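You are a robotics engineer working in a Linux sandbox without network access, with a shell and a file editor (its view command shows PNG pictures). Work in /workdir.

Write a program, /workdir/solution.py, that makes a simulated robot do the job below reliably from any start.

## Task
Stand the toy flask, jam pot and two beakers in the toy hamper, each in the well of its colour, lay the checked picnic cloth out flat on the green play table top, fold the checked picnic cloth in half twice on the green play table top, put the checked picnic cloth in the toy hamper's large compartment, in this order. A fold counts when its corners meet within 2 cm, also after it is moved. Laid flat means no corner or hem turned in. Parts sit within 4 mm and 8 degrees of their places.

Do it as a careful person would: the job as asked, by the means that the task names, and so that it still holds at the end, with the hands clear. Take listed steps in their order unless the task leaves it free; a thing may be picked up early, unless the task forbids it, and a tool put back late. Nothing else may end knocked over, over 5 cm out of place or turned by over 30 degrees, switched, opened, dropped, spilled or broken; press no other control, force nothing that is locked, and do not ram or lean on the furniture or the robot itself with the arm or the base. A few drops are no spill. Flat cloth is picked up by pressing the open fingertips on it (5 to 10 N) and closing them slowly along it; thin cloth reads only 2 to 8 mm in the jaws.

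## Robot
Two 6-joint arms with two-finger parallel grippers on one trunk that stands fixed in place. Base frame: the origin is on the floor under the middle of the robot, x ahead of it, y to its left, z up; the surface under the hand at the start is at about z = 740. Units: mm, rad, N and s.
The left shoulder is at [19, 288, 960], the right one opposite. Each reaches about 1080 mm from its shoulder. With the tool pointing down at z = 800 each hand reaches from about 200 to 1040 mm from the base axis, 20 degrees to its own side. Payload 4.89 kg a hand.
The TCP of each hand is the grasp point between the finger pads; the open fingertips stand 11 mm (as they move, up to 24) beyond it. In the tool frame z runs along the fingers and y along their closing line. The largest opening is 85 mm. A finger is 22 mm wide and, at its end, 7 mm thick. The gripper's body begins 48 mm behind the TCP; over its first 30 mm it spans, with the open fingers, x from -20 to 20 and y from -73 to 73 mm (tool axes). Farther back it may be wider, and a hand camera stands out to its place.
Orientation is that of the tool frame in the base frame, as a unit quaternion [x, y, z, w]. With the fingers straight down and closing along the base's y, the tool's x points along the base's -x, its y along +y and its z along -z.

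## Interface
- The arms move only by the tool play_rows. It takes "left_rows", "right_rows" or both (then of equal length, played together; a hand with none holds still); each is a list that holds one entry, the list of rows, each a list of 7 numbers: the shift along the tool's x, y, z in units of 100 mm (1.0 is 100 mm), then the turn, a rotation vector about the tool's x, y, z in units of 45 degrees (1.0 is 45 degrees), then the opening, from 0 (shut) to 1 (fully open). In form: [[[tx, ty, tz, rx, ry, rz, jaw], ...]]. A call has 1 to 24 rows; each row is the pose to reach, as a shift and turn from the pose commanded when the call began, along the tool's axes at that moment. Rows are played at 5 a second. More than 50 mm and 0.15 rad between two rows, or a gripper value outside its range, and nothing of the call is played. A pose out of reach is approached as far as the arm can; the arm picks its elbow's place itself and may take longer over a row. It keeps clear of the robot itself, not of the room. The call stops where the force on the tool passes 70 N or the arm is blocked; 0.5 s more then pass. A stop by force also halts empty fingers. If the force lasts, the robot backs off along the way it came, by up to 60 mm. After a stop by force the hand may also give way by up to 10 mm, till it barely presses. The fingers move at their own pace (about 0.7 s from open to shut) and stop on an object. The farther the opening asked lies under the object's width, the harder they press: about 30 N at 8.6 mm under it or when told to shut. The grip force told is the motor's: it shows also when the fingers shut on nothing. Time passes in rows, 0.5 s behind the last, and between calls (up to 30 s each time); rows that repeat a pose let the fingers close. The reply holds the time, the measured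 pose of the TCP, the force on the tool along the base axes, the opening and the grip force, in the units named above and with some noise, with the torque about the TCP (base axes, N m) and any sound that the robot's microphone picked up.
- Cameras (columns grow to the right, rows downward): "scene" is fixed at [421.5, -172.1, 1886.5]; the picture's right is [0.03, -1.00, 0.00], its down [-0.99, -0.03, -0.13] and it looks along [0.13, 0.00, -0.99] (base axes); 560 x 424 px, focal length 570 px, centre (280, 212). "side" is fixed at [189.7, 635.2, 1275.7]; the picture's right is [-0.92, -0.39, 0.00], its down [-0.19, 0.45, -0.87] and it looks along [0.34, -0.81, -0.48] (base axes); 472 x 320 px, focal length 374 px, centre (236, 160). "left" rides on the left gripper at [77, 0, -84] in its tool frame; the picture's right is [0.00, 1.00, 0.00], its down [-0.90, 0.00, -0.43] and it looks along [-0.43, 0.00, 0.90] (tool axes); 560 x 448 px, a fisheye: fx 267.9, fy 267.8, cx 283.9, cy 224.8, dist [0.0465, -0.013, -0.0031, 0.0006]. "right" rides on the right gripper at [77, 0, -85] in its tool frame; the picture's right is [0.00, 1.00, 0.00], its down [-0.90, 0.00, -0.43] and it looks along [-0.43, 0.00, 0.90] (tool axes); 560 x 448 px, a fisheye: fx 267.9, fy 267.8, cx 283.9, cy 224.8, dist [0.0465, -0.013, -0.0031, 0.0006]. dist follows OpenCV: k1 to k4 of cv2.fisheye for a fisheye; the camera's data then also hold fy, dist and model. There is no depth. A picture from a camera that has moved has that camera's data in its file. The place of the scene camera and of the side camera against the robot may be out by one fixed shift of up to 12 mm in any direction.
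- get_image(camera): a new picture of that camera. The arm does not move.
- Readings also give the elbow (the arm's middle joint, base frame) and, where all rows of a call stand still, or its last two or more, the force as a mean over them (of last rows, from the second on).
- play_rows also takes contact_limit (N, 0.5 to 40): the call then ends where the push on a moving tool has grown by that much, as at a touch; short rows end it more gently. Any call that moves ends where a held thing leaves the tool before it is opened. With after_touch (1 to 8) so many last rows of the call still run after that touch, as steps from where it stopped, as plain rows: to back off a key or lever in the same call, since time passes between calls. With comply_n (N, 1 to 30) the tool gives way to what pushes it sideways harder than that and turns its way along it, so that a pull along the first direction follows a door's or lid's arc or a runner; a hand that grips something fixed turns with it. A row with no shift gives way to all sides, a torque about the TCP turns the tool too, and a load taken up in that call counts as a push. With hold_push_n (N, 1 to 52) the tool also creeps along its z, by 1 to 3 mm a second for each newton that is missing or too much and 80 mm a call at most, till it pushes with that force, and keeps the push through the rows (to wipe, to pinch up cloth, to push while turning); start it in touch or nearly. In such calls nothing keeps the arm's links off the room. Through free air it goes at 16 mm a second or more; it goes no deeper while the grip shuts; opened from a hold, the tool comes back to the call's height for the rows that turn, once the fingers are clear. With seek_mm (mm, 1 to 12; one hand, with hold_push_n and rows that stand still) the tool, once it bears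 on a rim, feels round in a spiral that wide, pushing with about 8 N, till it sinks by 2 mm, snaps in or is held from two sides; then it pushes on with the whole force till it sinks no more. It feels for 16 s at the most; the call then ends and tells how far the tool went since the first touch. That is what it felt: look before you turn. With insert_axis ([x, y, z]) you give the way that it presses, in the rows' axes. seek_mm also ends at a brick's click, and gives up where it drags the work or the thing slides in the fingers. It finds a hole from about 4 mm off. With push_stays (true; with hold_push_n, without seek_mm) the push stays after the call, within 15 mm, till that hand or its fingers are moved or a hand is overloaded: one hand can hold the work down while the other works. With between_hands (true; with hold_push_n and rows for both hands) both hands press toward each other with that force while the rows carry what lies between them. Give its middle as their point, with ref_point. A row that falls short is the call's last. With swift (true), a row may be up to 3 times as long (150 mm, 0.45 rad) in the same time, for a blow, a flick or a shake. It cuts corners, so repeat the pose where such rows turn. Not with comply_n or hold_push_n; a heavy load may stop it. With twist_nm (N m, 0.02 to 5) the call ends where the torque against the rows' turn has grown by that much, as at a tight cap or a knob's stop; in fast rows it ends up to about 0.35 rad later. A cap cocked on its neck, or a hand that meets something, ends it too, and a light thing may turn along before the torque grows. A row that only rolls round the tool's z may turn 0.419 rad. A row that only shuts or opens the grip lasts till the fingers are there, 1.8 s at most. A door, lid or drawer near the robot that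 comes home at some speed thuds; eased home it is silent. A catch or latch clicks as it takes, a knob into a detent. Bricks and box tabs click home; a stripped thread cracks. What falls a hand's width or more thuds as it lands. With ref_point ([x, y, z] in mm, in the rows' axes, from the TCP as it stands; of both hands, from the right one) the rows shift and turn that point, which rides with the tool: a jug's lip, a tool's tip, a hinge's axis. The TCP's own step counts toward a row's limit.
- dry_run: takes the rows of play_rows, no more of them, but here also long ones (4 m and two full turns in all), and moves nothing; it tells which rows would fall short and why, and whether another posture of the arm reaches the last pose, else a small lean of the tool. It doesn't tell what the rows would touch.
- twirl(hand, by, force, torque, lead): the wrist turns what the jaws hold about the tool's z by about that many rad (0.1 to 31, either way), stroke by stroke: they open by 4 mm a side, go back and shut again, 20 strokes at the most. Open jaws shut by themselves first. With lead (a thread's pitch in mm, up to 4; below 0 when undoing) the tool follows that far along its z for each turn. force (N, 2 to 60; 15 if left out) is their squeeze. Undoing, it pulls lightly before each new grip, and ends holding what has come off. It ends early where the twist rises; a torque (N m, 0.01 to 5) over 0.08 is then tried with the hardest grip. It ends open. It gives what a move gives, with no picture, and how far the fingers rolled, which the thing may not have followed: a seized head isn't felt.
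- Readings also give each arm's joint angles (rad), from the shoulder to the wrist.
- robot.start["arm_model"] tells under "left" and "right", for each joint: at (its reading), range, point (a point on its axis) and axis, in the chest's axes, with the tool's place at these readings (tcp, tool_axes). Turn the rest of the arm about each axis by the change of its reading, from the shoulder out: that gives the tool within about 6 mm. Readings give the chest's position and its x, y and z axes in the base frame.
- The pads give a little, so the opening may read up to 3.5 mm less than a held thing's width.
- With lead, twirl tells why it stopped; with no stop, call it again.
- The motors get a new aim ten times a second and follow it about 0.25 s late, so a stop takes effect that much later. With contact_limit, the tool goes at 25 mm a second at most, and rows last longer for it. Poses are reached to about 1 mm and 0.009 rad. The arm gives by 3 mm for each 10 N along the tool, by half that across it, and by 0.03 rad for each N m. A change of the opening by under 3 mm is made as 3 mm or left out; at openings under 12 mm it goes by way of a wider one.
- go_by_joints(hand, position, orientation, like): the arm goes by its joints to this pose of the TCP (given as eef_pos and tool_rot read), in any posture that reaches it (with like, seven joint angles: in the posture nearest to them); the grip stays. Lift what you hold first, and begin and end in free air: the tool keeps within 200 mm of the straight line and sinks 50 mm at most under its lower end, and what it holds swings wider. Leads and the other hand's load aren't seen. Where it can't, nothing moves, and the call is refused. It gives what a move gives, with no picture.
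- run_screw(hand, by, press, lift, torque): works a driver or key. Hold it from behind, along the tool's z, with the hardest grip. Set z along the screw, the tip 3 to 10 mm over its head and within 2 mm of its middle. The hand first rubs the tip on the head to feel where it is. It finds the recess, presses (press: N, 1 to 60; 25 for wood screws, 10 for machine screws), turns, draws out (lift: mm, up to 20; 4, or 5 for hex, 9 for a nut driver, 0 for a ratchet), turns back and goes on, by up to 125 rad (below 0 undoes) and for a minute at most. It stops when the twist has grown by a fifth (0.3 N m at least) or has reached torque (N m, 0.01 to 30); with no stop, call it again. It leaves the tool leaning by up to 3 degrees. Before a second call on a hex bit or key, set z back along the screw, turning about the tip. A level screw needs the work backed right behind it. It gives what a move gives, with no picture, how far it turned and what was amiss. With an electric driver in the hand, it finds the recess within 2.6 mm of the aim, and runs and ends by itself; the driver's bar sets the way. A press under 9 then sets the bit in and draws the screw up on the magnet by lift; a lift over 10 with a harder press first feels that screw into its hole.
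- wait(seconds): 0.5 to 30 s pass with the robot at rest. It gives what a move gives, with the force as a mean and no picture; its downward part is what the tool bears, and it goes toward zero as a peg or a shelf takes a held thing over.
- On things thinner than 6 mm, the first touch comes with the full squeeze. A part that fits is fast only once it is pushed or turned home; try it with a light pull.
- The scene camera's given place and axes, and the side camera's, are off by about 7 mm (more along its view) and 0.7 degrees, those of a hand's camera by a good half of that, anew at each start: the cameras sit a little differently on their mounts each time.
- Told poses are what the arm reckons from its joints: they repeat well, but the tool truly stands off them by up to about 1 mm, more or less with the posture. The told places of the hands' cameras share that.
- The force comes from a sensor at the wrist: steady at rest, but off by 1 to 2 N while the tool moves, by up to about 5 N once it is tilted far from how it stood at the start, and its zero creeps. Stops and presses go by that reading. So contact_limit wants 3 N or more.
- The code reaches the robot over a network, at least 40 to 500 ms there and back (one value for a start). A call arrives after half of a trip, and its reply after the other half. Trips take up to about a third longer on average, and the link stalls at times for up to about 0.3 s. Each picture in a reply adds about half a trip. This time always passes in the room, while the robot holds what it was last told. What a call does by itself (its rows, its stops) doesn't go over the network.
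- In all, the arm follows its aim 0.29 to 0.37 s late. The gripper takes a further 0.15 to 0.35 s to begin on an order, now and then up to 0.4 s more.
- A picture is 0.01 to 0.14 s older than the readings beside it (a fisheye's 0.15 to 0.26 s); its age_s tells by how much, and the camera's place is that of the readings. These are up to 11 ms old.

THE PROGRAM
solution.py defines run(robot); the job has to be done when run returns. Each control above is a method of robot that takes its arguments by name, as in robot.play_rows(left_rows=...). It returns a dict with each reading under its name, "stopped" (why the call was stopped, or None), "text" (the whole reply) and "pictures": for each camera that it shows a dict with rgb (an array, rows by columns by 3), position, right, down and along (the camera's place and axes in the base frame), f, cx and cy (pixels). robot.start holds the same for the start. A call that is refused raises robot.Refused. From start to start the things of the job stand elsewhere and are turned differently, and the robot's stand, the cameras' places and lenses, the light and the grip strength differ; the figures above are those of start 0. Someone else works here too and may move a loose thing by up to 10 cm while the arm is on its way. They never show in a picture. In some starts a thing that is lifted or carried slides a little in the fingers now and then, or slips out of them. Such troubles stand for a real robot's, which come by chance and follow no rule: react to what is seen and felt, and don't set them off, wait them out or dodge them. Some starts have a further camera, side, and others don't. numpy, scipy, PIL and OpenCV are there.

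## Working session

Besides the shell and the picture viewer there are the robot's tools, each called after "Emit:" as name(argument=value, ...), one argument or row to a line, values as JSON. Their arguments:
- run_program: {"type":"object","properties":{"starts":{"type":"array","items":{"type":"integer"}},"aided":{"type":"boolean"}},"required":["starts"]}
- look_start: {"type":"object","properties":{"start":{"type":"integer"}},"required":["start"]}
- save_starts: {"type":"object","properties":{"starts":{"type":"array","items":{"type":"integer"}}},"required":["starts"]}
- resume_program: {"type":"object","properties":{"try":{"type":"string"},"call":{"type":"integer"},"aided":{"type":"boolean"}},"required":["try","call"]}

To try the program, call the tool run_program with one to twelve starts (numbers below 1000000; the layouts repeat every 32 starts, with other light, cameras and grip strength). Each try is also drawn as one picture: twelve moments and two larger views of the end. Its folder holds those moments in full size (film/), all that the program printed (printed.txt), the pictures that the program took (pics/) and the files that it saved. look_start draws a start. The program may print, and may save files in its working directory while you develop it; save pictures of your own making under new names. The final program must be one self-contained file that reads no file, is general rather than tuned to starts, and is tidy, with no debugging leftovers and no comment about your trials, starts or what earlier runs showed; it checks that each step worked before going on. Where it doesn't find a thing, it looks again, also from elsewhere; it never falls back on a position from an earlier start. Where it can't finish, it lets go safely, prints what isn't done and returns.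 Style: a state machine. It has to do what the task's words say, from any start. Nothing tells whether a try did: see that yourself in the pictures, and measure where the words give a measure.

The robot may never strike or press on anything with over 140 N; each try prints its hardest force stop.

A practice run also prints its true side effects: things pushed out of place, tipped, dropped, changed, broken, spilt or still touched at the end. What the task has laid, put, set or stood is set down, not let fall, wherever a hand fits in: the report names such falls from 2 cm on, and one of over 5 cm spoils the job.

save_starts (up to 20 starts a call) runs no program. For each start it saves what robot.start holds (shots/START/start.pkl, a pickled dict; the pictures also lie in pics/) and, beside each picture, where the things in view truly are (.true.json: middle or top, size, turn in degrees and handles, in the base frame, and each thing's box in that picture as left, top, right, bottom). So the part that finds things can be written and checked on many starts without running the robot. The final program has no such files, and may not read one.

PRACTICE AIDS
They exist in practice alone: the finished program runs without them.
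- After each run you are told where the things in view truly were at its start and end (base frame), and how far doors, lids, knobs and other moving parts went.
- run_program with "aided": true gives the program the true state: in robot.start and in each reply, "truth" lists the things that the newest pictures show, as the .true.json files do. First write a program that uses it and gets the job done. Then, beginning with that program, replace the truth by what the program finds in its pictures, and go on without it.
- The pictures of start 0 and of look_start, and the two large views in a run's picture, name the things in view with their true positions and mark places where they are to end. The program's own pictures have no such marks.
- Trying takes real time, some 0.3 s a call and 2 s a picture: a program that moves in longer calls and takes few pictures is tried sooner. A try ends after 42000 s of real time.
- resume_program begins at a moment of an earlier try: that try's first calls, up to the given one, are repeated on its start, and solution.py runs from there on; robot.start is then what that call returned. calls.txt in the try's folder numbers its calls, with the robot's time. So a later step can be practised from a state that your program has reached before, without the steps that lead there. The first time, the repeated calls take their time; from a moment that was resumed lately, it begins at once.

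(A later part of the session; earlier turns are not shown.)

```bash
cd /workdir/dev; cat p1*.py; cat hook.py
```

```text
"""Packs the toy hamper: four toys into their wells, then the picnic cloth, laid flat and folded twice.

The cloth is always handled in one way: a ridge is pinched up, lifted till the cloth hangs, and drawn down a
slope so that the cloth settles behind it. Held at two neighbouring corners it comes down flat; held on its
middle line it comes down folded in half.

Lengths are in mm and angles in rad. Hands are aimed by their tip, the point between the ends of the shut fingers.
"""
from collections import Counter, namedtuple
from contextlib import suppress
from enum import Enum
from functools import cached_property, partial
from itertools import combinations, islice, permutations, product

import cv2
import numpy as np
from scipy.ndimage import gaussian_filter1d
from scipy.optimize import least_squares
from scipy.spatial.transform import Rotation

LEFT, RIGHT = HANDS = ("left", "right")
SIDE = {LEFT: 1.0, RIGHT: -1.0}
UP = np.array([0.0, 0.0, 1.0])
LEVEL_AXES = np.eye(3)[:2]

# The robot
TIP = 24.0
FULL_OPENING = 85.0
FINGER_HALF_WIDTH = 11.0
ARM_GIVE = 0.33
ARM_BASE = {LEFT: np.array([60.0, 420.0, 960.0]), RIGHT: np.array([60.0, -420.0, 960.0])}
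UPPER_ARM, FOREARM, WRIST_LINK, WRIST_OFFSET, WRIST_TO_TIP = 425.0, 392.0, 100.0, 134.0, 266.0
SHORTEST_STRETCH, LONGEST_STRETCH = 200.0, 810.0
WIDEST_ROLL = 2.9
CHEST_HALF = np.array([160.0, 520.0])
CAMERA_MOUNT = np.array([77.0, 0.0, -84.0 - TIP])

# The table, which stands in a corner of the room, with a deeper one to its left
TABLE_Z = 740.0
TABLE_HALF = np.array([250.0, 410.0])
GAP_TO_BACK_WALL, GAP_TO_SIDE_WALL, GAP_TO_SILL, SILL_Z = 5.0, 25.0, -15.0, 855.0
NEIGHBOUR_CORNER = np.array([-355.0, 408.0])
TRAVEL_Z = TABLE_Z + 105

# The hamper, in its own frame
HAMPER_HALF = np.array([130.0, 100.0])
HAMPER_FLOOR_Z, WELL_RIM_Z, HAMPER_RIM_Z = TABLE_Z + 4, TABLE_Z + 18, TABLE_Z + 30
WELL_ROW_X, WELL_RADIUS = -97.0, 18.5
COMPARTMENT, COMPARTMENT_HALF = np.array([31.0, 0.0]), np.array([94.0, 96.0])
HAMPER_WALLS = [((x, 0), (2, 100)) for x in (-128, -65, 128)] + [((0, y), (130, 2)) for y in (-98, 98)]

# The cloth
CLOTH_SIDE, CHECK_PERIOD = 290.0, 19.7
FOLD_PINCH, CORNER_PINCH, CORNER_INSET = 34.0, 46.0, 35.0
OPEN_END_OVERHANG, FOLD_OVERHANG, GRIP_OFF_EDGE = 18.5, 27.0, 12.5


class Trouble(Exception):
    """A step did not go as planned; the state machine looks again and goes on from what it sees."""


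# ---------------------------------------------------------------------------------------- geometry

def norm(v):
    return np.sqrt(np.sum(np.square(v), axis=-1))


def unit(v):
    v = np.asarray(v, float)
    return v / np.maximum(norm(v), 1e-9)[..., None]


def at(point, z):
    """The point, or the points, put at height z."""
    x, y = np.moveaxis(np.asarray(point, float)[..., :2], -1, 0)
    return np.stack(np.broadcast_arrays(x, y, z), axis=-1)


def heading(angle):
    return np.stack([np.cos(angle), np.sin(angle)], axis=-1)


def bearing(v):
    return np.arctan2(v[..., 1], v[..., 0])


def left_of(v):
    return np.stack([-v[..., 1], v[..., 0]], axis=-1)


def wrap(angle):
    return (angle + np.pi) % (2 * np.pi) - np.pi


def ramp(value, low, high):
    return np.clip((value - low) / (high - low), 0.0, 1.0)


def turn(vector):
    """The matrix, or the matrices, of the rotation vector."""
    vector = np.array(vector, float)
    return Rotation.from_rotvec(vector.reshape(-1, 3)).as_matrix().reshape(vector.shape + (3,))


def spaced(polygon, spacing, measured=None):
    """Points at even steps round the polygon; the steps may be measured on another picture of it."""
    measured = polygon if measured is None else measured
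    lengths = np.concatenate([[0.0], np.cumsum(norm(np.roll(measured, -1, axis=0) - measured))])
    steps = np.arange(0.0, lengths[-1], spacing)
    return np.column_stack([np.interp(steps, lengths, [*column, column[0]]) for column in np.transpose(polygon)])


def side_middles(polygon):
    return (polygon + np.roll(polygon, -1, axis=0)) / 2


class Frame(namedtuple("Frame", "origin yaw")):
    """Level axes with x along the heading yaw and y to the left of it."""

    def world(self, local):
        local, ahead = np.asarray(local, float), heading(self.yaw)
        return self.origin + local[..., :1] * ahead + local[..., 1:2] * left_of(ahead)

    def local(self, world):
        offset, ahead = np.asarray(world, float)[..., :2] - self.origin, heading(self.yaw)
        return np.stack([offset @ ahead, offset @ left_of(ahead)], axis=-1)

    def beyond(self, half, world):
        """How far the points lie outside the rectangle of that half size; below zero inside it."""
        return np.max(np.abs(self.local(world)) - half, axis=-1)


def rotated(v, angle):
    return Frame(np.zeros(2), angle).world(v)


# ---------------------------------------------------------------------------------------- the arms

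class Pose:
    """A hand's pose and opening, or an array of them.

    With no lean the fingers point down and close across the heading yaw. The lean is a level vector: the way
    that the fingers are swung and the angle of that swing.
    """

    def __init__(self, tip, yaw, lean=(0.0, 0.0), opening=FULL_OPENING):
        columns = [*np.moveaxis(np.asarray(tip, float), -1, 0), yaw, *np.moveaxis(np.asarray(lean), -1, 0), opening]
        self.numbers = np.stack(np.broadcast_arrays(*columns), axis=-1)
        self.tip, self.yaw, self.lean, self.opening = self.split(self.numbers)

    @staticmethod
    def split(numbers):
        return numbers[..., :3], numbers[..., 3], numbers[..., 4:6], numbers[..., 6]

    def __getitem__(self, index):
        return Pose(*self.split(self.numbers[index]))

    def but(self, **changes):
        return Pose(**{"tip": self.tip, "yaw": self.yaw, "lean": self.lean, "opening": self.opening, **changes})

    def shifted(self, shift):
        return self.but(tip=self.tip + shift)

    @cached_property
    def rot(self):
        ahead = heading(self.yaw)
        upright = np.stack([at(-ahead, 0.0), at(left_of(ahead), 0.0), at(0 * ahead, -1.0)], axis=-1)
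        return turn(at(-left_of(self.lean), 0.0)) @ upright

    @property
    def lower_fingertip(self):
        drawn_back = 13 * (self.opening / FULL_OPENING) ** 2
        return self.tip + self.rot @ (0.0, -np.sign(self.rot[2, 1]) * self.opening / 2, -drawn_back)


PARKED = {LEFT: Pose((500, 440, 980), -0.6), RIGHT: Pose((520, -370, 1000), 0.3)}


def shifted(station, shifts):
    return {hand: pose.shifted(shifts[hand]) for hand, pose in station.items()}


def path_through(poses, stations, step):
    """Row by row, the poses by hand that lead straight from each station to the next."""
    rows = {hand: [] for hand in poses}
    for station in stations:
        goals = {hand: station.get(hand, pose) for hand, pose in poses.items()}
        shift, swing, lean, _ = Pose.split(np.array([goals[hand].numbers - poses[hand].numbers for hand in poses]))
        count = int(np.ceil(max(1.0, *(norm(shift) / step), *((np.abs(swing) + norm(lean)) / 0.13))))
        for hand, goal in goals.items():
            rows[hand].append(np.linspace(poses[hand].but(opening=goal.opening).numbers, goal.numbers, count + 1)[1:])
        poses = goals
    return {hand: Pose(*Pose.split(np.vstack(rows[hand]))) for hand in poses}


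class Posture:
    """Where an arm's links are when its hand has a given pose, as a chain of balls."""

    # Finger balls: distance behind the tip, offset when shut, and offset for each mm of opening
    FINGERS = ((14, 3, 0.5), (58, 22, 0.35), (87, 42, 0.12))
    RADII = np.array([13, 13, 18, 18, 23, 23, 24, 25, 40, 42, 46, 52, 50, 52, 50, 56, 48, 46, 50, 66,
                      100, 80, 80, 75, 105], float)
    FINGERTIPS, HAND, HAND_AND_WRIST = 4, 11, 16

    def __init__(self, hand, pose):
        base, tip = ARM_BASE[hand], pose.tip
        across, closing, along = np.moveaxis(pose.rot, -1, 0)
        centre = tip - WRIST_TO_TIP * along
        distance = np.maximum(norm((centre - base)[..., :2]), WRIST_OFFSET + 1)
        angle = bearing(centre - base) + SIDE[hand] * np.arcsin(WRIST_OFFSET / distance)
        out, inward = at(heading(angle), 0.0), at(-SIDE[hand] * left_of(heading(angle)), 0.0)

        def raised(line):
            return unit(UP * np.sum(line * out, axis=-1, keepdims=True) - out * line[..., 2:])

        link = raised(along)
        second = centre - WRIST_LINK * link
        first = second - WRIST_OFFSET * inward
        stretch, line = norm(first - base), unit(first - base)
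        reach = np.minimum((UPPER_ARM ** 2 - FOREARM ** 2 + stretch ** 2) / (2 * stretch), UPPER_ARM)[..., None]
        elbow = base + reach * line + np.sqrt(UPPER_ARM ** 2 - reach ** 2) * raised(line)
        roll = np.arctan2(np.sum(link * closing, axis=-1), -np.sum(link * across, axis=-1))
        roll = angle - pose.yaw + wrap(roll - angle + pose.yaw)
        self.slack = np.min([stretch - SHORTEST_STRETCH, LONGEST_STRETCH - stretch, 100 * (WIDEST_ROLL - np.abs(roll)),
                             300 * (0.92 - np.abs(np.sum(along * inward, axis=-1)))], axis=0)
        self.balls = np.stack([
            *(tip - back * along + way * (shut + gain * pose.opening[..., None]) * closing
              for back, shut, gain in self.FINGERS for way in (1, -1)),
            tip + pose.rot @ CAMERA_MOUNT, tip + 50 * across - 138 * along,
            *(tip - back * along for back in (112, 160, 210)),
            centre, (centre + second) / 2, second, (first + second) / 2, first,
            *(first + (elbow - first) * part for part in (0.25, 0.5, 0.75, 1.0)),
            *(elbow + WRIST_OFFSET * inward + (base - elbow) * part for part in (0.0, 0.25, 0.5, 0.75, 1.0)),
        ], axis=-2)


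def gap_between(balls, others, first=0):
    """The room between two arms, from that ball on."""
    distances = norm(balls[..., first:, None, :] - others[..., None, first:, :])
    return np.min(distances - Posture.RADII[first:, None] - Posture.RADII[first:], axis=(-2, -1))


class Arms:
    """The robot's controls in terms of poses in the base frame."""

    ROWS_IN_A_CALL = 24

    def __init__(self, robot):
        self.robot = robot
        self.readings = dict(robot.start)
        self.asked = {hand: min(self.width(hand), FULL_OPENING) for hand in HANDS}
        self.mount_error = np.zeros(6)

    def rot(self, hand):
        return Rotation.from_quat(self.readings[hand + "_tool_rot"]).as_matrix()

    def tcp(self, hand):
        return np.array(self.readings[hand + "_eef_pos"], float)

    def width(self, hand):
        return float(self.readings[hand + "_width"])

    def pose(self, hand):
        rot, joints = self.rot(hand), self.readings[hand + "_joint angles"]
        lean = unit(rot[:2, 2]) * np.arccos(np.clip(-rot[2, 2], -1, 1))
        yaw, rough_yaw = bearing(-turn(at(left_of(lean), 0.0)) @ rot[:, 0]), SIDE[hand] * (joints[-1] - joints[0])
        return Pose(self.tcp(hand) + TIP * rot[:, 2], rough_yaw + wrap(yaw - rough_yaw), lean, self.asked[hand])

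    def poses(self, hands=HANDS):
        return {hand: self.pose(hand) for hand in hands}

    def look(self, camera=RIGHT):
        picture = self.robot.get_image(camera=camera)["pictures"][camera]
        return View(picture, self.mount_error if camera == RIGHT else np.zeros(6))

    def move(self, *stations, step=42.0, hold=0, **options):
        """Goes through the stations, each a Pose by hand, and stays for so many rows; tells of a touch."""
        poses = self.poses([hand for hand in HANDS if any(hand in station for station in stations)])
        path = path_through(poses, [*stations, *[{}] * hold], step)
        for first in range(0, len(next(iter(path.values())).tip), self.ROWS_IN_A_CALL):
            if first and "hold_push_n" in options:
                path = {hand: rows.shifted((self.pose(hand).tip - rows.tip[first - 1]) * UP) for hand, rows in path.items()}
            if self.play({hand: rows[first:first + self.ROWS_IN_A_CALL] for hand, rows in path.items()}, options):
                return True
        return False

    def play(self, path, options):
        try:
            reply = self.robot.play_rows(**{hand + "_rows": [self.rows(hand, path[hand])] for hand in path}, **options)
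        except self.robot.Refused as refusal:
            raise Trouble(f"a move was refused: {refusal}") from refusal
        self.readings.update(reply)
        self.asked.update({hand: float(rows.opening[-1]) for hand, rows in path.items()})
        why = reply["stopped"]
        if why and "contact_limit" in options and "as was asked" in why:
            return True
        if why:
            raise Trouble(why)
        for hand, rows in path.items():
            off = norm(self.pose(hand).tip - rows.tip[-1]) + 150 * np.linalg.norm(self.rot(hand) - rows.rot[-1])
            if off > 14 and "hold_push_n" not in options:
                raise Trouble(f"the {hand} hand fell short of its pose")
        return False

    def rows(self, hand, poses):
        rot = self.rot(hand)
        shifts = (poses.tip - TIP * poses.rot[..., 2] - self.tcp(hand)) @ rot
        turns = Rotation.from_matrix(rot.T @ poses.rot).as_rotvec()
        return np.column_stack([shifts / 100, turns / (np.pi / 4), poses.opening / FULL_OPENING]).round(5).tolist()


import time, builtins, traceback, pickle
np.set_printoptions(precision=1, suppress=True, linewidth=250, legacy="1.25")
class Spy:
    n = 0; t = 0; truth = {}; t0 = time.time(); shots = []
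    def __init__(s, robot):
        s.r = robot; s.start = robot.start; s.Refused = robot.Refused; s.see(robot.start)
    def see(s, rep):
        Spy.t = rep.get("time_s", Spy.t)
        b = [t for t in rep.get("truth", []) if t["name"] == "toy beaker"]
        for t in rep.get("truth", []): Spy.truth[t["name"]] = t
        if b: Spy.truth["beakers"] = b
    def __getattr__(s, name):
        def call(**kw):
            rep = getattr(s.r, name)(**kw); Spy.n += 1; s.see(rep)
            extra = [l[:110] for l in rep["text"].split("\n") if l and not l.startswith(("left_", "right_", "time_s", "chest", "left joints", "right joints", "stops so far", "hardest press")) and "as was asked" not in l]
            if extra and name != "get_image": print("  !", rep.get("left_width"), rep.get("right_width"), extra)
            if name == "get_image":
                Spy.shots.append(dict(n=Spy.n, cam=kw["camera"], truth=rep.get("truth")))
            return rep
        return call
def print(*a):
    with open("log.txt", "a") as f: builtins.print(f"[{Spy.n} p{len(Spy.shots)-1} {Spy.t:.0f}s]", *a, file=f)
def TC():
    t = Spy.truth.get("checked picnic cloth")
    return np.array(t["own_corners"]) if t else None
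def TS():
    t = Spy.truth.get("checked picnic cloth")
    return " ".join("%d,%d,%d" % (c[0], c[1], c[2] - 740) for c in t["own_corners"]) + f" open {t['lies_open']} top {t['top_z']-740:.0f}" if t else ""
def TID(p):
    c = TC()
    if c is None: return "?"
    d = norm(c[:, :2] - p); return int(d.argmin()) if d.min() < 20 else "-"
def SNAP(job, tag):
    if Spy.truth:
        job.arms.look("side" if "side" in job.arms.robot.start.get("pictures", {}) else "scene"); print(" ", tag, TS())
def PICS(job, tag):
    if Spy.truth:
        for h in HANDS: job.arms.look(h)
    print(" ", tag, [job.arms.width(h) for h in HANDS], TS())
run_plain = run
def run(robot):
    try: run_plain(Spy(robot))
    except Exception: print("CRASH", traceback.format_exc()[-900:]); builtins.print("CRASH")
    print("real", int(time.time() - Spy.t0))
    pickle.dump(dict(shots=Spy.shots, keep=KEEP), open("shots.pkl", "wb"))
KEEP = {}
```

```bash
cd /workdir/dev; cat p2*.py p3*.py
```

```text
# ---------------------------------------------------------------------------------------- pictures

TABLE_CHROMA = np.array([-0.20, -0.14])
OWN_FINGERS = np.array([(0, 448), (70, 328), (125, 322), (165, 266), (206, 266), (206, 335), (188, 355), (215, 392),
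                        (353, 392), (380, 355), (362, 335), (362, 266), (403, 266), (443, 322), (498, 328), (560, 440),
                        (560, 448)], np.int32)


def pick(layer, pixels, blend=cv2.INTER_LINEAR):
    """The layer's values at a row or a grid of pixels."""
    if not pixels.size:
        return np.zeros(pixels.shape[:-1] + layer.shape[2:])
    values = cv2.remap(np.asarray(layer, np.float32), pixels.reshape(len(pixels), -1, 2).astype(np.float32), None, blend)
    return values.reshape(pixels.shape[:-1] + layer.shape[2:])


class View:
    """One picture with its camera. Colours are judged against the table's green, which shows the cast."""

    def __init__(self, picture, mount_error):
        self.picture = picture
        self.fisheye = picture.get("model") == "fisheye"
        self.focal = np.array([picture["f"], picture.get("fy", picture["f"])])
        self.middle = np.array([picture["cx"], picture["cy"]]) - 0.5
        self.remount(mount_error)
        self.rgb = np.asarray(picture["rgb"], np.float32)
        self.log = np.log(cv2.GaussianBlur(self.rgb, (0, 0), 0.7) + 4)
        red, blue = self.log[..., 0] - self.log[..., 1], self.log[..., 2] - self.log[..., 1]
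        self.green = (red + blue < -0.17) & (red < -0.02) & (blue < -0.02)
        cast = [np.median(c[self.green]) for c in (red, blue)] - TABLE_CHROMA if self.green.sum() > 2000 else (0, 0)
        self.red, self.blue = red - np.float32(cast[0]), blue - np.float32(cast[1])
        self.white = ramp(self.red + self.blue, -0.22, -0.12) * ramp(-np.hypot(self.red, self.blue), -0.36, -0.24)
        self.clear = np.ones(red.shape, np.float32)
        if self.fisheye:
            self.clear = cv2.circle(0 * self.clear, tuple(int(c) for c in self.middle), 290, 1, -1)
            cv2.fillPoly(self.clear, [OWN_FINGERS], 0)

    def remount(self, error):
        """Corrects the camera's told place by a shift and a turn in its own axes."""
        axes = np.column_stack([self.picture[name] for name in ("right", "down", "along")])
        self.position = np.asarray(self.picture["position"]) + axes @ error[:3]
        self.axes = axes @ turn(error[3:])

    def bend(self, angle):
        return np.polyval([*self.picture["dist"][::-1], 1.0], angle ** 2)

    def project(self, points):
        seen = (np.asarray(points, float) - self.position) @ self.axes
        if not self.fisheye:
            return self.middle + self.focal * seen[..., :2] / np.maximum(seen[..., 2:], 1.0)
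        angle = np.arctan2(norm(seen[..., :2]), seen[..., 2])
        return self.middle + self.focal * unit(seen[..., :2]) * (angle * self.bend(np.minimum(angle, 1.4)))[..., None]

    def on_level(self, pixels, z):
        """The points at height z that the pixels show."""
        flat = (np.asarray(pixels, float) - self.middle) / self.focal
        if self.fisheye:
            angle = norm(flat)
            for _ in range(6):
                angle = norm(flat) / self.bend(angle)
            flat = unit(flat) * np.tan(np.minimum(angle, 1.5))[..., None]
        rays = at(flat, 1.0) @ self.axes.T
        return self.position + rays * ((z - self.position[2]) / np.minimum(rays[..., 2:], -1e-3))

    def sample(self, layers, points):
        """The values of the picture's layers at a grid of points."""
        pixels = self.project(points)
        return [pick(layer, pixels) for layer in layers]

    def colour(self, name):
        """How surely, from 0 to 1, each pixel has the named colour."""
        red, blue = self.red, self.blue
        if name == "blue":
            return ramp(blue - red, 0.25, 0.55) * ramp(-red, 0.05, 0.15) * ramp(blue, 0.0, 0.15)
        if name == "yellow":
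            return ramp(-blue, 0.33, 0.55) * ramp(red, -0.08, 0.0)
        if name == "purple":
            return ramp(blue, 0.1, 0.3) * ramp(red, -0.02, 0.06) * ramp(blue - red, 0.0, 0.08)
        if name == "straw":
            return ramp(red, -0.08, -0.02) * ramp(red, 0.35, 0.25) * ramp(-blue, 0.07, 0.14) * ramp(-blue, 0.6, 0.45)
        if name == "pink":
            return ramp(red, 0.05, 0.25) * ramp(blue - 0.22 * red, -0.02, 0.04) * ramp(red - blue, -0.04, 0.04)
        return ramp(red, 0.25, 0.45) * ramp(0.22 * red - np.abs(blue), -0.02, 0.04)


class Map:
    """A grid of points on a level; rows run along the frame's x and columns along its y."""

    def __init__(self, frame, half, pitch, z=TABLE_Z):
        self.frame, self.half, self.pitch = frame, np.asarray(half, float), pitch
        x, y = (np.arange(-h, h + pitch / 2, pitch) for h in self.half)
        self.points = at(frame.world(np.stack(np.meshgrid(x, y, indexing="ij"), axis=-1)), z)

    def world(self, cells):
        return self.frame.world(np.asarray(cells, float) * self.pitch - self.half)

    def cells(self, points):
        return (self.frame.local(points) + self.half) / self.pitch


def find_rectangle(votes, grid, half, turns):
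    """The frame of the rectangle of that size that gathers the most votes on the grid, or None."""
    size = tuple(int(2 * length / grid.pitch) | 1 for length in half[::-1])
    middle = tuple((np.array(votes.shape[::-1]) - 1) / 2)
    best = (0.2, None)
    for degrees in turns:
        turned = cv2.warpAffine(votes, cv2.getRotationMatrix2D(middle, -degrees, 1), votes.shape[::-1])
        scores = cv2.GaussianBlur(cv2.blur(turned, size, borderType=cv2.BORDER_CONSTANT), (0, 0), 1.5)
        _, score, _, cell = cv2.minMaxLoc(scores)
        if score > best[0]:
            frame = Frame(grid.world(middle[::-1]), grid.frame.yaw + np.radians(degrees))
            best = (score, Frame(frame.world((np.array(cell) - middle)[::-1] * grid.pitch), frame.yaw))
    return best[1]


def find_table(views):
    """The frame in the middle of the green table top, or None."""
    grid = Map(Frame(np.array([750.0, 0.0]), 0.0), (750, 1100), 5.0)
    green, clear = np.max([view.sample([view.green * view.clear, view.clear], grid.points) for view in views], axis=0)
    return find_rectangle(2 * green - clear, grid, TABLE_HALF, np.arange(-30, 31, 1.0))


def find_near_edge(view, table):
    """The table's frame, set so that its near edge is where the view shows it."""
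    grid = Map(Frame(table.world((-TABLE_HALF[0], table.local(view.position)[1])), table.yaw), (18, 240), 1.0)
    green, clear = view.sample([view.green, view.clear], grid.points)
    crisp = np.flatnonzero((green[:5].max(axis=0) < 0.5) & (green[-5:].min(axis=0) > 0.5) & (clear.min(axis=0) > 0.5))
    if len(crisp) < 100 or np.ptp(crisp) < 200:
        return table
    edge = grid.world(np.column_stack([np.sum(1 - green[:, crisp], axis=0) - 0.5, crisp]))
    along, point = cv2.fitLine(edge.astype(np.float32), cv2.DIST_HUBER, 0, 0.01, 0.01).reshape(2, 2).astype(float)
    seen = Frame(point, table.yaw + wrap(2 * (bearing(along) - table.yaw) - np.pi) / 2)
    return Frame(seen.world((TABLE_HALF[0], -table.local(point)[1])), seen.yaw)

# ---------------------------------------------------------------------------------------- hamper and toys

class Toy(namedtuple("Toy", "name colour contrast well_y grip_at body cap")):
    """A round toy; its coloured body and its white cap are each given as rings of (height, radius)."""

    @property
    def well(self):
        return np.array([WELL_ROW_X, self.well_y])

    @property
    def height(self):
        return max(height for height, _ in self.body + self.cap)

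    @property
    def radius(self):
        return max(radius for _, radius in self.body + self.cap)


TOYS = (Toy("flask", "blue", (-1.0, 0.0, 1.0), 72.0, 50.0, ((0, 16), (54, 16), (68, 14)), ((68, 14), (82, 12.3))),
        Toy("jam pot", "purple", (0.2, -1.0, 0.8), -72.0, 36.0, ((0, 17), (41, 17)), ((41, 17), (48, 17))),
        Toy("yellow beaker", "yellow", (0.5, 0.5, -1.0), 24.0, 38.0, ((0, 14.5), (50, 17.3)), ()),
        Toy("pink beaker", "pink", (0.7, -1.0, 0.3), -24.0, 38.0, ((0, 14.5), (50, 17.3)), ()))


def find_hamper(view, table):
    """The frame in the middle of the hamper, the straw-coloured rectangle on the table, or None."""
    grid = Map(table, TABLE_HALF, 1.5, HAMPER_RIM_Z)
    votes = view.sample([(view.colour("straw") - view.green) * view.clear], grid.points)[0]
    return find_rectangle(votes, grid, HAMPER_HALF, np.arange(-40, 41, 1.0))


def find_well(view, toy, hamper):
    """The middle of the well's rim, as exactly as the view shows it."""
    layer = cv2.GaussianBlur(view.rgb @ (np.float32(toy.contrast) + np.float32(0.17)), (0, 0), 0.8)
    spokes, radii = heading(np.linspace(0, 2 * np.pi, 48, endpoint=False)), np.arange(13.0, 24.1, 0.25)
    centre = hamper.world(toy.well)
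    for _ in range(3):
        profiles, clear = view.sample([layer, view.clear], at(centre + radii[:, None, None] * spokes, WELL_RIM_Z))
        crest = radii[cv2.blur(profiles, (1, 9)).argmax(axis=0)]
        points = (centre + crest[:, None] * spokes)[clear.min(axis=0) > 0.5]
        if len(points) < 36:
            return None
        circle = least_squares(lambda c: norm(points - c[:2]) - c[2], [*centre, WELL_RADIUS], loss="cauchy", f_scale=0.6)
        centre = circle.x[:2]
    coloured = view.sample([view.colour(toy.colour)], at(points, WELL_RIM_Z))[0].mean() > 0.4
    return at(centre, WELL_RIM_Z) if coloured and np.median(np.abs(circle.fun)) < 0.8 else None


def calibrate(views, hamper):
    """The mounting error of a hand's camera and the hamper's frame that make all views of the wells agree.

    Each view comes with the hamper's frame as it shows it. A first fit tells where to look for wells that were missed.
    """
    def misfit(numbers):
        frame = Frame(numbers[6:8], numbers[8])
        for view, _ in views:
            view.remount(numbers[:6])
        pixels = [view.project(at(frame.world(toy.well), WELL_RIM_Z)) - pixel for view, toy, pixel in sights]
        return np.concatenate([np.ravel(pixels) / 0.4, numbers[:3] / 5.0, numbers[3:6] / 0.008])

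    for least in (4, 9):
        sights = [(view, toy, find_well(view, toy, seen)) for view, seen in views for toy in TOYS]
        sights = [(view, toy, view.project(centre)) for view, toy, centre in sights if centre is not None]
        if len(sights) < least:
            raise Trouble("the wells are not seen clearly")
        found = least_squares(misfit, [*np.zeros(6), *hamper.origin, hamper.yaw], loss="soft_l1",
                              x_scale=[1, 1, 1, 0.003, 0.003, 0.003, 1, 1, 0.003]).x
        print("cal", len(sights), found[:3], np.degrees(found[3:6]), found[6:8], np.degrees(found[8]).round(2), "rms", (misfit(found)[:-6].std() * .4).round(2))  #DBG
        misfit(found)
        hamper = Frame(found[6:8], found[8])
        views = [(view, hamper) for view, _ in views]
    return found[:6], hamper


class Sighting(namedtuple("Sighting", "toy middle axis")):
    """A toy at a place, with its axis pointing from its foot to its top."""

    def level(self, height):
        """The point of the axis that far above the foot."""
        return self.middle + (height - self.toy.height / 2) * self.axis

    @property
    def upright(self):
        return self.axis[2] > 0.9

    def hulls(self, view):
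        """The points around the body, and around the cap, as the view would show them."""
        across = unit(np.cross(self.axis, [1.0, 0.0, 0.0] if self.upright else UP))
        circle = heading(np.linspace(0, 2 * np.pi, 36, endpoint=False)) @ [across, np.cross(self.axis, across)]
        parts = [np.vstack([self.level(height) + radius * circle for height, radius in rings])
                 for rings in (self.toy.body, self.toy.cap) if rings]
        return [part[cv2.convexHull(view.project(part).astype(np.float32), returnPoints=False)[:, 0]] for part in parts]

    def labels(self, view):
        """A picture with 1 on the body and 2 on the cap."""
        labels = np.zeros(view.clear.shape, np.uint8)
        parts = list(enumerate(self.hulls(view), 1))
        cap_in_front = (view.position - self.level(self.toy.body[-1][0])) @ self.axis > 0
        for label, hull in parts if cap_in_front else parts[::-1]:
            cv2.fillConvexPoly(labels, np.round(view.project(hull) * 16).astype(np.int32), label, shift=4)
        return labels

    def likeness(self, view, colour):
        """1 where the colour fills the body and no more, and the cap is white."""
        labels = self.labels(view) * (view.clear > 0)
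        body, cap = labels == 1, labels == 2
        rim = (cv2.dilate(labels, np.ones((11, 11))) > 0) & (cv2.dilate(labels, np.ones((3, 3))) == 0)
        found = colour[body].sum() + view.white[cap].sum() - colour[rim].sum()
        return float(found / max(np.count_nonzero(labels), 150))

    def edges(self, view, reach):
        """Points of the outline with their normals in the picture, and the pixels of the nearest true edges."""
        labels, points, normals = self.labels(view), [], []
        for label, hull in enumerate(self.hulls(view), 1):
            outline = spaced(hull, 2.0, view.project(hull))
            pixels = view.project(outline)
            outward = -left_of(unit(np.roll(pixels, -1, axis=0) - np.roll(pixels, 1, axis=0)))
            inside, outside = (pick(labels, pixels + way * outward, cv2.INTER_NEAREST) for way in (-1.5, 1.5))
            shown = (inside == label) & (outside < label) & (pick(view.clear, pixels) > 0.5)
            points.append(outline[shown])
            normals.append(outward[shown])
        points, normals = np.vstack(points), np.vstack(normals)
        steps = np.arange(-reach, reach + 0.1, 0.25)
        lines = view.project(points)[:, None] + steps[:, None] * normals[:, None]
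        change = pick(view.rgb, lines + normals[:, None]) - pick(view.rgb, lines - normals[:, None])
        strength = norm(change - 0.5 * change.mean(axis=-1, keepdims=True)) * (1 - 0.5 * (steps / reach) ** 2)
        sharp = strength.max(axis=1) > 6
        return points[sharp], normals[sharp], lines[np.arange(len(lines)), strength.argmax(axis=1)][sharp]

    def fitted(self, view, shifts, turns=()):
        """The sighting, shifted along and turned about the given directions till it lies on the view's edges."""
        shifts, turns, sighting = np.reshape(shifts, (-1, 3)), np.reshape(turns, (-1, 3)) / 30.0, self
        for reach in (7.0, 5.0, 3.0, 2.0):
            points, normals, pixels = sighting.edges(view, reach)

            def misfit(numbers):
                shift, rot = numbers[:len(shifts)] @ shifts, turn(numbers[len(shifts):] @ turns)
                moved = view.project(sighting.middle + shift + (points - sighting.middle) @ rot.T)
                return np.concatenate([np.sum((moved - pixels) * normals, axis=-1), 0.3 * numbers])

            found = least_squares(misfit, np.zeros(len(shifts) + len(turns)), loss="cauchy", f_scale=reach / 3).x
            sighting = Sighting(self.toy, sighting.middle + found[:len(shifts)] @ shifts,
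                                turn(found[len(shifts):] @ turns) @ sighting.axis)
        return sighting


def floor_under(point, hamper):
    return HAMPER_FLOOR_Z if hamper.beyond(HAMPER_HALF, point) < 0 else TABLE_Z


def colour_outside_well(view, toy, hamper):
    ring = hamper.world(toy.well + (WELL_RADIUS + 5) * heading(np.arange(0, 6.3, 0.3)))
    well = view.project(np.vstack([at(ring, HAMPER_FLOOR_Z), at(ring, WELL_RIM_Z)]))
    return cv2.fillConvexPoly(view.colour(toy.colour), cv2.convexHull(well.astype(np.int32)), 0)


def find_toy(view, toy, table, hamper):
    """The toy as it stands or lies outside its well, or None."""
    colour = colour_outside_well(view, toy, hamper) * view.clear
    solid = cv2.morphologyEx((colour > 0.5).astype(np.uint8), cv2.MORPH_OPEN, np.ones((3, 3)))
    _, _, sizes, centres = cv2.connectedComponentsWithStats(cv2.morphologyEx(solid, cv2.MORPH_CLOSE, np.ones((7, 7))))
    on_table = table.beyond(TABLE_HALF, view.on_level(centres, WELL_RIM_Z)) < 5
    blobs = [blob for blob in np.argsort(-sizes[:, -1]) if blob and on_table[blob] and sizes[blob, -1] > 60]
    guesses = []
    for blob in blobs[:2]:
        floor = floor_under(view.on_level(centres[blob], WELL_RIM_Z), hamper)
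        for axis in (UP, *at(heading(np.radians(np.arange(0, 360, 20))), 0)):
            z = floor + (toy.height / 2 if axis[2] else toy.radius - 0.5)
            guess = Sighting(toy, view.on_level(centres[blob], z), axis)
            for _ in range(2):
                body = np.argwhere((guess.labels(view) == 1) & (view.clear > 0))
                drawn = body.mean(axis=0)[::-1] if len(body) else centres[blob]
                guess = guess._replace(middle=guess.middle + view.on_level(centres[blob], z) - view.on_level(drawn, z))
            guesses.append(guess)

    def merit(sighting):
        return sighting.likeness(view, colour) + 0.05 * sighting.upright

    likely = sorted(guesses, key=lambda guess: -merit(guess) - guess.upright)[:len(blobs[:2]) + 4]
    best = max((guess.fitted(view, LEVEL_AXES, () if guess.upright else UP) for guess in likely), key=merit, default=None)
    return best if best and merit(best) > 0.5 else None
```

```bash
cd /workdir/dev; cat p4*.py
```

```text
# ---------------------------------------------------------------------------------------- the cloth

Corner = namedtuple("Corner", "index point sides angle sureness")


class Cloth:
    """The cloth's outline as one view shows it, counter-clockwise, and what can be told from that outline."""

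    PITCH = 1.25

    def __init__(self, view, table, hamper, z=TABLE_Z + 2):
        self.view, self.z = view, z
        self.grid = grid = Map(table, TABLE_HALF + 60, self.PITCH, z)
        red, straw, green, clear, self.shade = view.sample(
            [view.colour("red"), view.colour("straw"), view.green, view.clear, view.red], grid.points)
        checks = cv2.morphologyEx((red * clear > 0.5).astype(np.uint8), cv2.MORPH_OPEN, self.brush(2))
        body = cv2.morphologyEx(checks, cv2.MORPH_CLOSE, self.brush(13))
        body = self.largest(cv2.morphologyEx(body, cv2.MORPH_OPEN, self.brush(4)))
        # The pale checks along the outline can be told only from the table's green and the hamper's straw.
        near = cv2.dilate(body, self.brush(16))
        ground = (green > 0.5) | ((straw > 0.5) & (hamper.beyond(HAMPER_HALF, grid.points) < 20) & (body == 0))
        doubtful = cv2.dilate(cv2.erode((1 - near) & ~ground, self.brush(4)), self.brush(18))
        on_table = Frame(table.world((-5, 0)), table.yaw).beyond(TABLE_HALF - (7, 12), grid.points) < 0
        mask = (body | near & (on_table | 1 - doubtful)) & ~ground & (clear > 0.5)
        self.mask = self.largest(cv2.morphologyEx(mask, cv2.MORPH_OPEN, self.brush(2)))
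        self.share = float(self.mask.sum()) * (self.PITCH / CLOTH_SIDE) ** 2
        self.seen = self.share > 0.04
        if not self.seen:
            return
        self.whole = clear[cv2.dilate(self.mask, self.brush(5)) > 0].min() > 0.5
        contour = cv2.findContours(self.mask, cv2.RETR_EXTERNAL, cv2.CHAIN_APPROX_NONE)[0][0][:, 0, ::-1]
        self.outline = spaced(grid.world(contour), 1.05)
        self.centre = grid.world(np.argwhere(self.mask).mean(axis=0))
        inner = cv2.erode(self.mask, self.brush(2)) > 0
        self.spots, self.whiteness = grid.points[inner][:, :2], np.exp(-self.shade[inner])

    def brush(self, radius):
        return cv2.getStructuringElement(cv2.MORPH_ELLIPSE, (2 * int(radius / self.PITCH) + 1,) * 2)

    @staticmethod
    def largest(mask):
        contours = cv2.findContours(mask, cv2.RETR_EXTERNAL, cv2.CHAIN_APPROX_SIMPLE)[0]
        return cv2.drawContours(0 * mask, sorted(contours, key=cv2.contourArea)[-1:], -1, 1, -1)

    def depth(self, point):
        """How far inside the outline the point lies."""
        return cv2.pointPolygonTest(self.outline.astype(np.float32), tuple(map(float, point[:2])), True)

    def has_moved(self, view):
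        """Whether the view shows checks where the cloth wasn't."""
        red, = view.sample([view.colour("red")], self.grid.points)
        stray = (red > 0.5) & (cv2.dilate(self.mask, self.brush(12)) == 0) & (norm(self.grid.points - view.position) < 240)
        return stray.sum() * self.PITCH ** 2 > 700

    def slid(self, view, corners, expected):
        """How far two neighbouring corners have slid, going by the outline next to them; else the expected shift."""
        middle, outline = corners.mean(axis=0), self.outline[::3]
        near = norm(outline - middle) < 125
        inward = left_of(unit(np.roll(outline, -2, axis=0) - np.roll(outline, 2, axis=0)))[near]
        green = cv2.GaussianBlur(view.sample([view.green], self.grid.points)[0], (0, 0), 1.5)
        shifts = Map(Frame(expected, 0.0), (30, 30), 1.5).points[..., :2].reshape(-1, 1, 2)
        best = (0.15, expected + 0 * corners)
        for swing in np.arange(-0.12, 0.121, 0.02):
            inner, outer = (pick(green, self.grid.cells(
                middle + shifts + rotated(outline[near] + way * inward - middle, swing))[..., ::-1]) for way in (2, -2))
            scores = np.mean(outer - inner, axis=1) - 0.3 * abs(swing)
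            if scores.max() > best[0]:
                best = (scores.max(), middle + shifts[scores.argmax()] + rotated(corners - middle, swing) - corners)
        print("slid %.2f" % best[0], best[1].round(1).tolist())  #DBG
        return best[1]

    def bulge(self, other, inset):
        """How far the cloth rises above its lower parts, counting what lies that far inside its outline.

        A spot's height is the level at which the other view agrees best with this one.
        """
        def blurred(layer, width=2.5):
            return cv2.GaussianBlur(layer, (0, 0), width)

        points, scores = Map(Frame(self.centre, 0.0), (180, 180), 2.0).points, []
        for level in self.z + np.arange(-8, 40):
            shades = (view.sample([view.red], at(points, level))[0] for view in (self.view, other))
            one, two = (shade - blurred(shade, 6) for shade in shades)
            scores.append(blurred(one * two) / np.sqrt(blurred(one * one) * blurred(two * two) + 1e-5))
        inside = pick(cv2.erode(self.mask, self.brush(inset)), self.grid.cells(points)[..., ::-1]) > 0.5
        heights = np.argmax(scores, axis=0)[inside & (np.max(scores, axis=0) > 0.75)]
        return np.ptp(np.percentile(heights, (15, 99.5))) if heights.size else 0.0

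    def hem_likeness(self, points, direction):
        """1 where the checks run along the direction, as they do at a hem; -1 where they cross it diagonally."""
        near = norm(self.spots - points.mean(axis=0)) < 24
        spots, whiteness = self.spots[near], self.whiteness[near]
        if len(spots) < 50:
            return 0.0
        angles = np.linspace(0, np.pi, 36, endpoint=False)
        waves = np.exp(2j * np.pi / CHECK_PERIOD * spots @ heading(bearing(direction) + angles).T)
        power = np.abs((whiteness - whiteness.mean()) @ waves) ** 4
        return float(power @ np.cos(4 * angles) / power.sum())

    def corner_at(self, index):
        """The outline's corner at that point, with how surely it is one of the cloth's own four."""
        runs = [self.outline[(index + way * np.arange(5, 40)) % len(self.outline)] for way in (-1, 1)]
        sides = np.array([unit(np.polyfit(np.arange(len(run)), run, 1)[0]) for run in runs])
        angle = np.arccos(np.clip(sides[0] @ sides[1], -1, 1))
        point = self.outline[index]
        if 0.6 < angle < 2.2:
            sharp = crossing([run.mean(axis=0) for run in runs], sides)
            point = sharp if norm(sharp - point) < 7 else point
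        hems = np.mean([self.hem_likeness(run, side) for run, side in zip(runs, sides)])
        return Corner(index, point, sides, angle, ramp(abs(angle - np.pi / 2), 0.5, 0.2) * ramp(hems, 0.0, 0.65))

    @cached_property
    def corners(self):
        outline = self.outline
        bend = wrap(bearing(np.roll(outline, -22, axis=0) - outline) - bearing(outline - np.roll(outline, 22, axis=0)))
        bend = np.mean([np.roll(bend, shift) for shift in range(-3, 4)], axis=0)
        corners = []
        while bend.max() > 0.5:
            corners.append(self.corner_at(int(bend.argmax())))
            bend[(corners[-1].index + np.arange(-24, 25)) % len(bend)] = 0
        return corners

    def hem_between(self, one, other):
        """How surely the outline from one corner on to the other is a straight hem."""
        run = np.roll(self.outline, -one.index, axis=0)[:(other.index - one.index) % len(self.outline)]
        straight = ramp(np.abs((run - one.point) @ left_of(unit(other.point - one.point))).max(), 50, 22)
        if not straight:
            return 0.0
        hems = [self.hem_likeness(part, part[-1] - part[0]) for part in np.array_split(run, 7)[1:-1]]
        return straight * ramp(np.mean(hems), -0.1, 0.6)

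    def shoulders(self):
        """The outline's length, and its widest point on either side of that line with the farther end and the width."""
        points = self.outline[::4]
        lengths = norm(points[:, None] - points)
        ends = [self.corner_at(4 * index) for index in np.unravel_index(lengths.argmax(), lengths.shape)]
        beside = (self.outline - ends[0].point) @ left_of(unit(ends[1].point - ends[0].point))
        apex = max(ends, key=lambda end: norm(end.point - self.centre))
        away = np.abs(norm(self.outline - apex.point) - 1.07 * CLOTH_SIDE)
        widest = [int(np.argmax(way * beside - 0.5 * away)) for way in (1, -1)]
        return lengths.max(), [(apex, self.corner_at(index), abs(beside[index])) for index in widest]

    @cached_property
    def box(self):
        """The corners of the four-sided figure that fits the outline, in order round it."""
        box = cv2.boxPoints(cv2.minAreaRect(self.outline.astype(np.float32))).astype(float)
        for _ in range(2):
            ends = np.roll(box, -1, axis=0)
            aims = np.linspace(box, ends, 41, axis=1)[:, 3:-3]
            runs = self.outline[norm(aims[:, :, None] - self.outline).argmin(axis=-1)].astype(np.float32)
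            lines = np.array([cv2.fitLine(run, cv2.DIST_HUBER, 0, 0.01, 0.01)[:, 0] for run in runs], float)
            if np.abs(np.sum(lines[:, :2] * unit(ends - box), axis=-1)).min() > 0.95:
                box = np.array([crossing(pair[:, 2:], pair[:, :2]) for pair in (lines[[i - 1, i]] for i in range(4))])
        return box

    @property
    def sides(self):
        """The lengths of the box's sides; each runs from the corner of its number to the next."""
        return norm(np.roll(self.box, -1, axis=0) - self.box)

    def stripes_along(self, side):
        """Points at even steps just inside that side of the box, and how much cloth the stripes count up to each."""
        start, end = self.box[side], self.box[(side + 1) % 4]
        frame = Frame(start, bearing(end - start))
        inward = np.sign(frame.local(self.centre)[1])
        local = np.stack(np.meshgrid(np.arange(-20, norm(end - start) + 20), inward * np.arange(10.0, 31.0)), axis=-1)
        points = frame.world(local)
        points = points[:, pick(self.mask, self.grid.cells(points)[..., ::-1]).mean(axis=0) > 0.5]
        shade, steps = pick(self.shade, self.grid.cells(points)[..., ::-1]).mean(axis=0), np.arange(points.shape[1])
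        waves = (shade - gaussian_filter1d(shade, 12)) * np.exp(-2j * np.pi * steps / CHECK_PERIOD)
        phases = np.angle(gaussian_filter1d(waves, 7, mode="constant"))[np.clip(steps, 12, len(steps) - 13)]
        ahead = np.unwrap(phases) * CHECK_PERIOD / (2 * np.pi)
        return points[0] - 10 * inward * left_of(heading(frame.yaw)), steps + ahead - ahead[0]

    @cached_property
    def middles(self):
        """The point of each side of the box that has as much cloth before it as behind it, wrinkles included."""
        return np.array([points[np.abs(counted - counted[-1] / 2).argmin()]
                         for points, counted in map(self.stripes_along, range(4))])

    @cached_property
    def tips(self):
        """The points of the outline that reach farthest into the box's corners."""
        return self.outline[np.argmax(self.outline @ (self.box - self.box.mean(axis=0)).T, axis=0)]

    @property
    def diagonals(self):
        """The lengths from the first two tips to the opposite ones."""
        return norm(self.tips[:2] - self.tips[2:])

    def disorder(self, index):
        """How badly, from 0 to 1, the checks at that corner of the box match the ones a period farther in."""
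        axes, steps = unit(self.box[[index - 3, index - 1]] - self.box[index]), np.arange(6.0, 50.0)
        points = self.box[index] + np.stack(np.meshgrid(steps, steps), axis=-1) @ axes
        shade, = self.view.sample([self.view.red], at(points, self.z))
        return 1 - cv2.matchTemplate(shade[16:, 16:], shade[:20, :20], cv2.TM_CCOEFF_NORMED).max()

    @property
    def unevenness(self):
        """How far the outline and the box stray from each other at the most."""
        distances = norm(np.vstack([self.box, spaced(self.box, 2.0)])[:, None] - self.outline)
        return max(distances.min(axis=0).max(), distances.min(axis=1).max())


def crossing(points, directions):
    """Where two lines meet."""
    normals = left_of(directions)
    return np.linalg.solve(normals, np.sum(normals * points, axis=-1))
```

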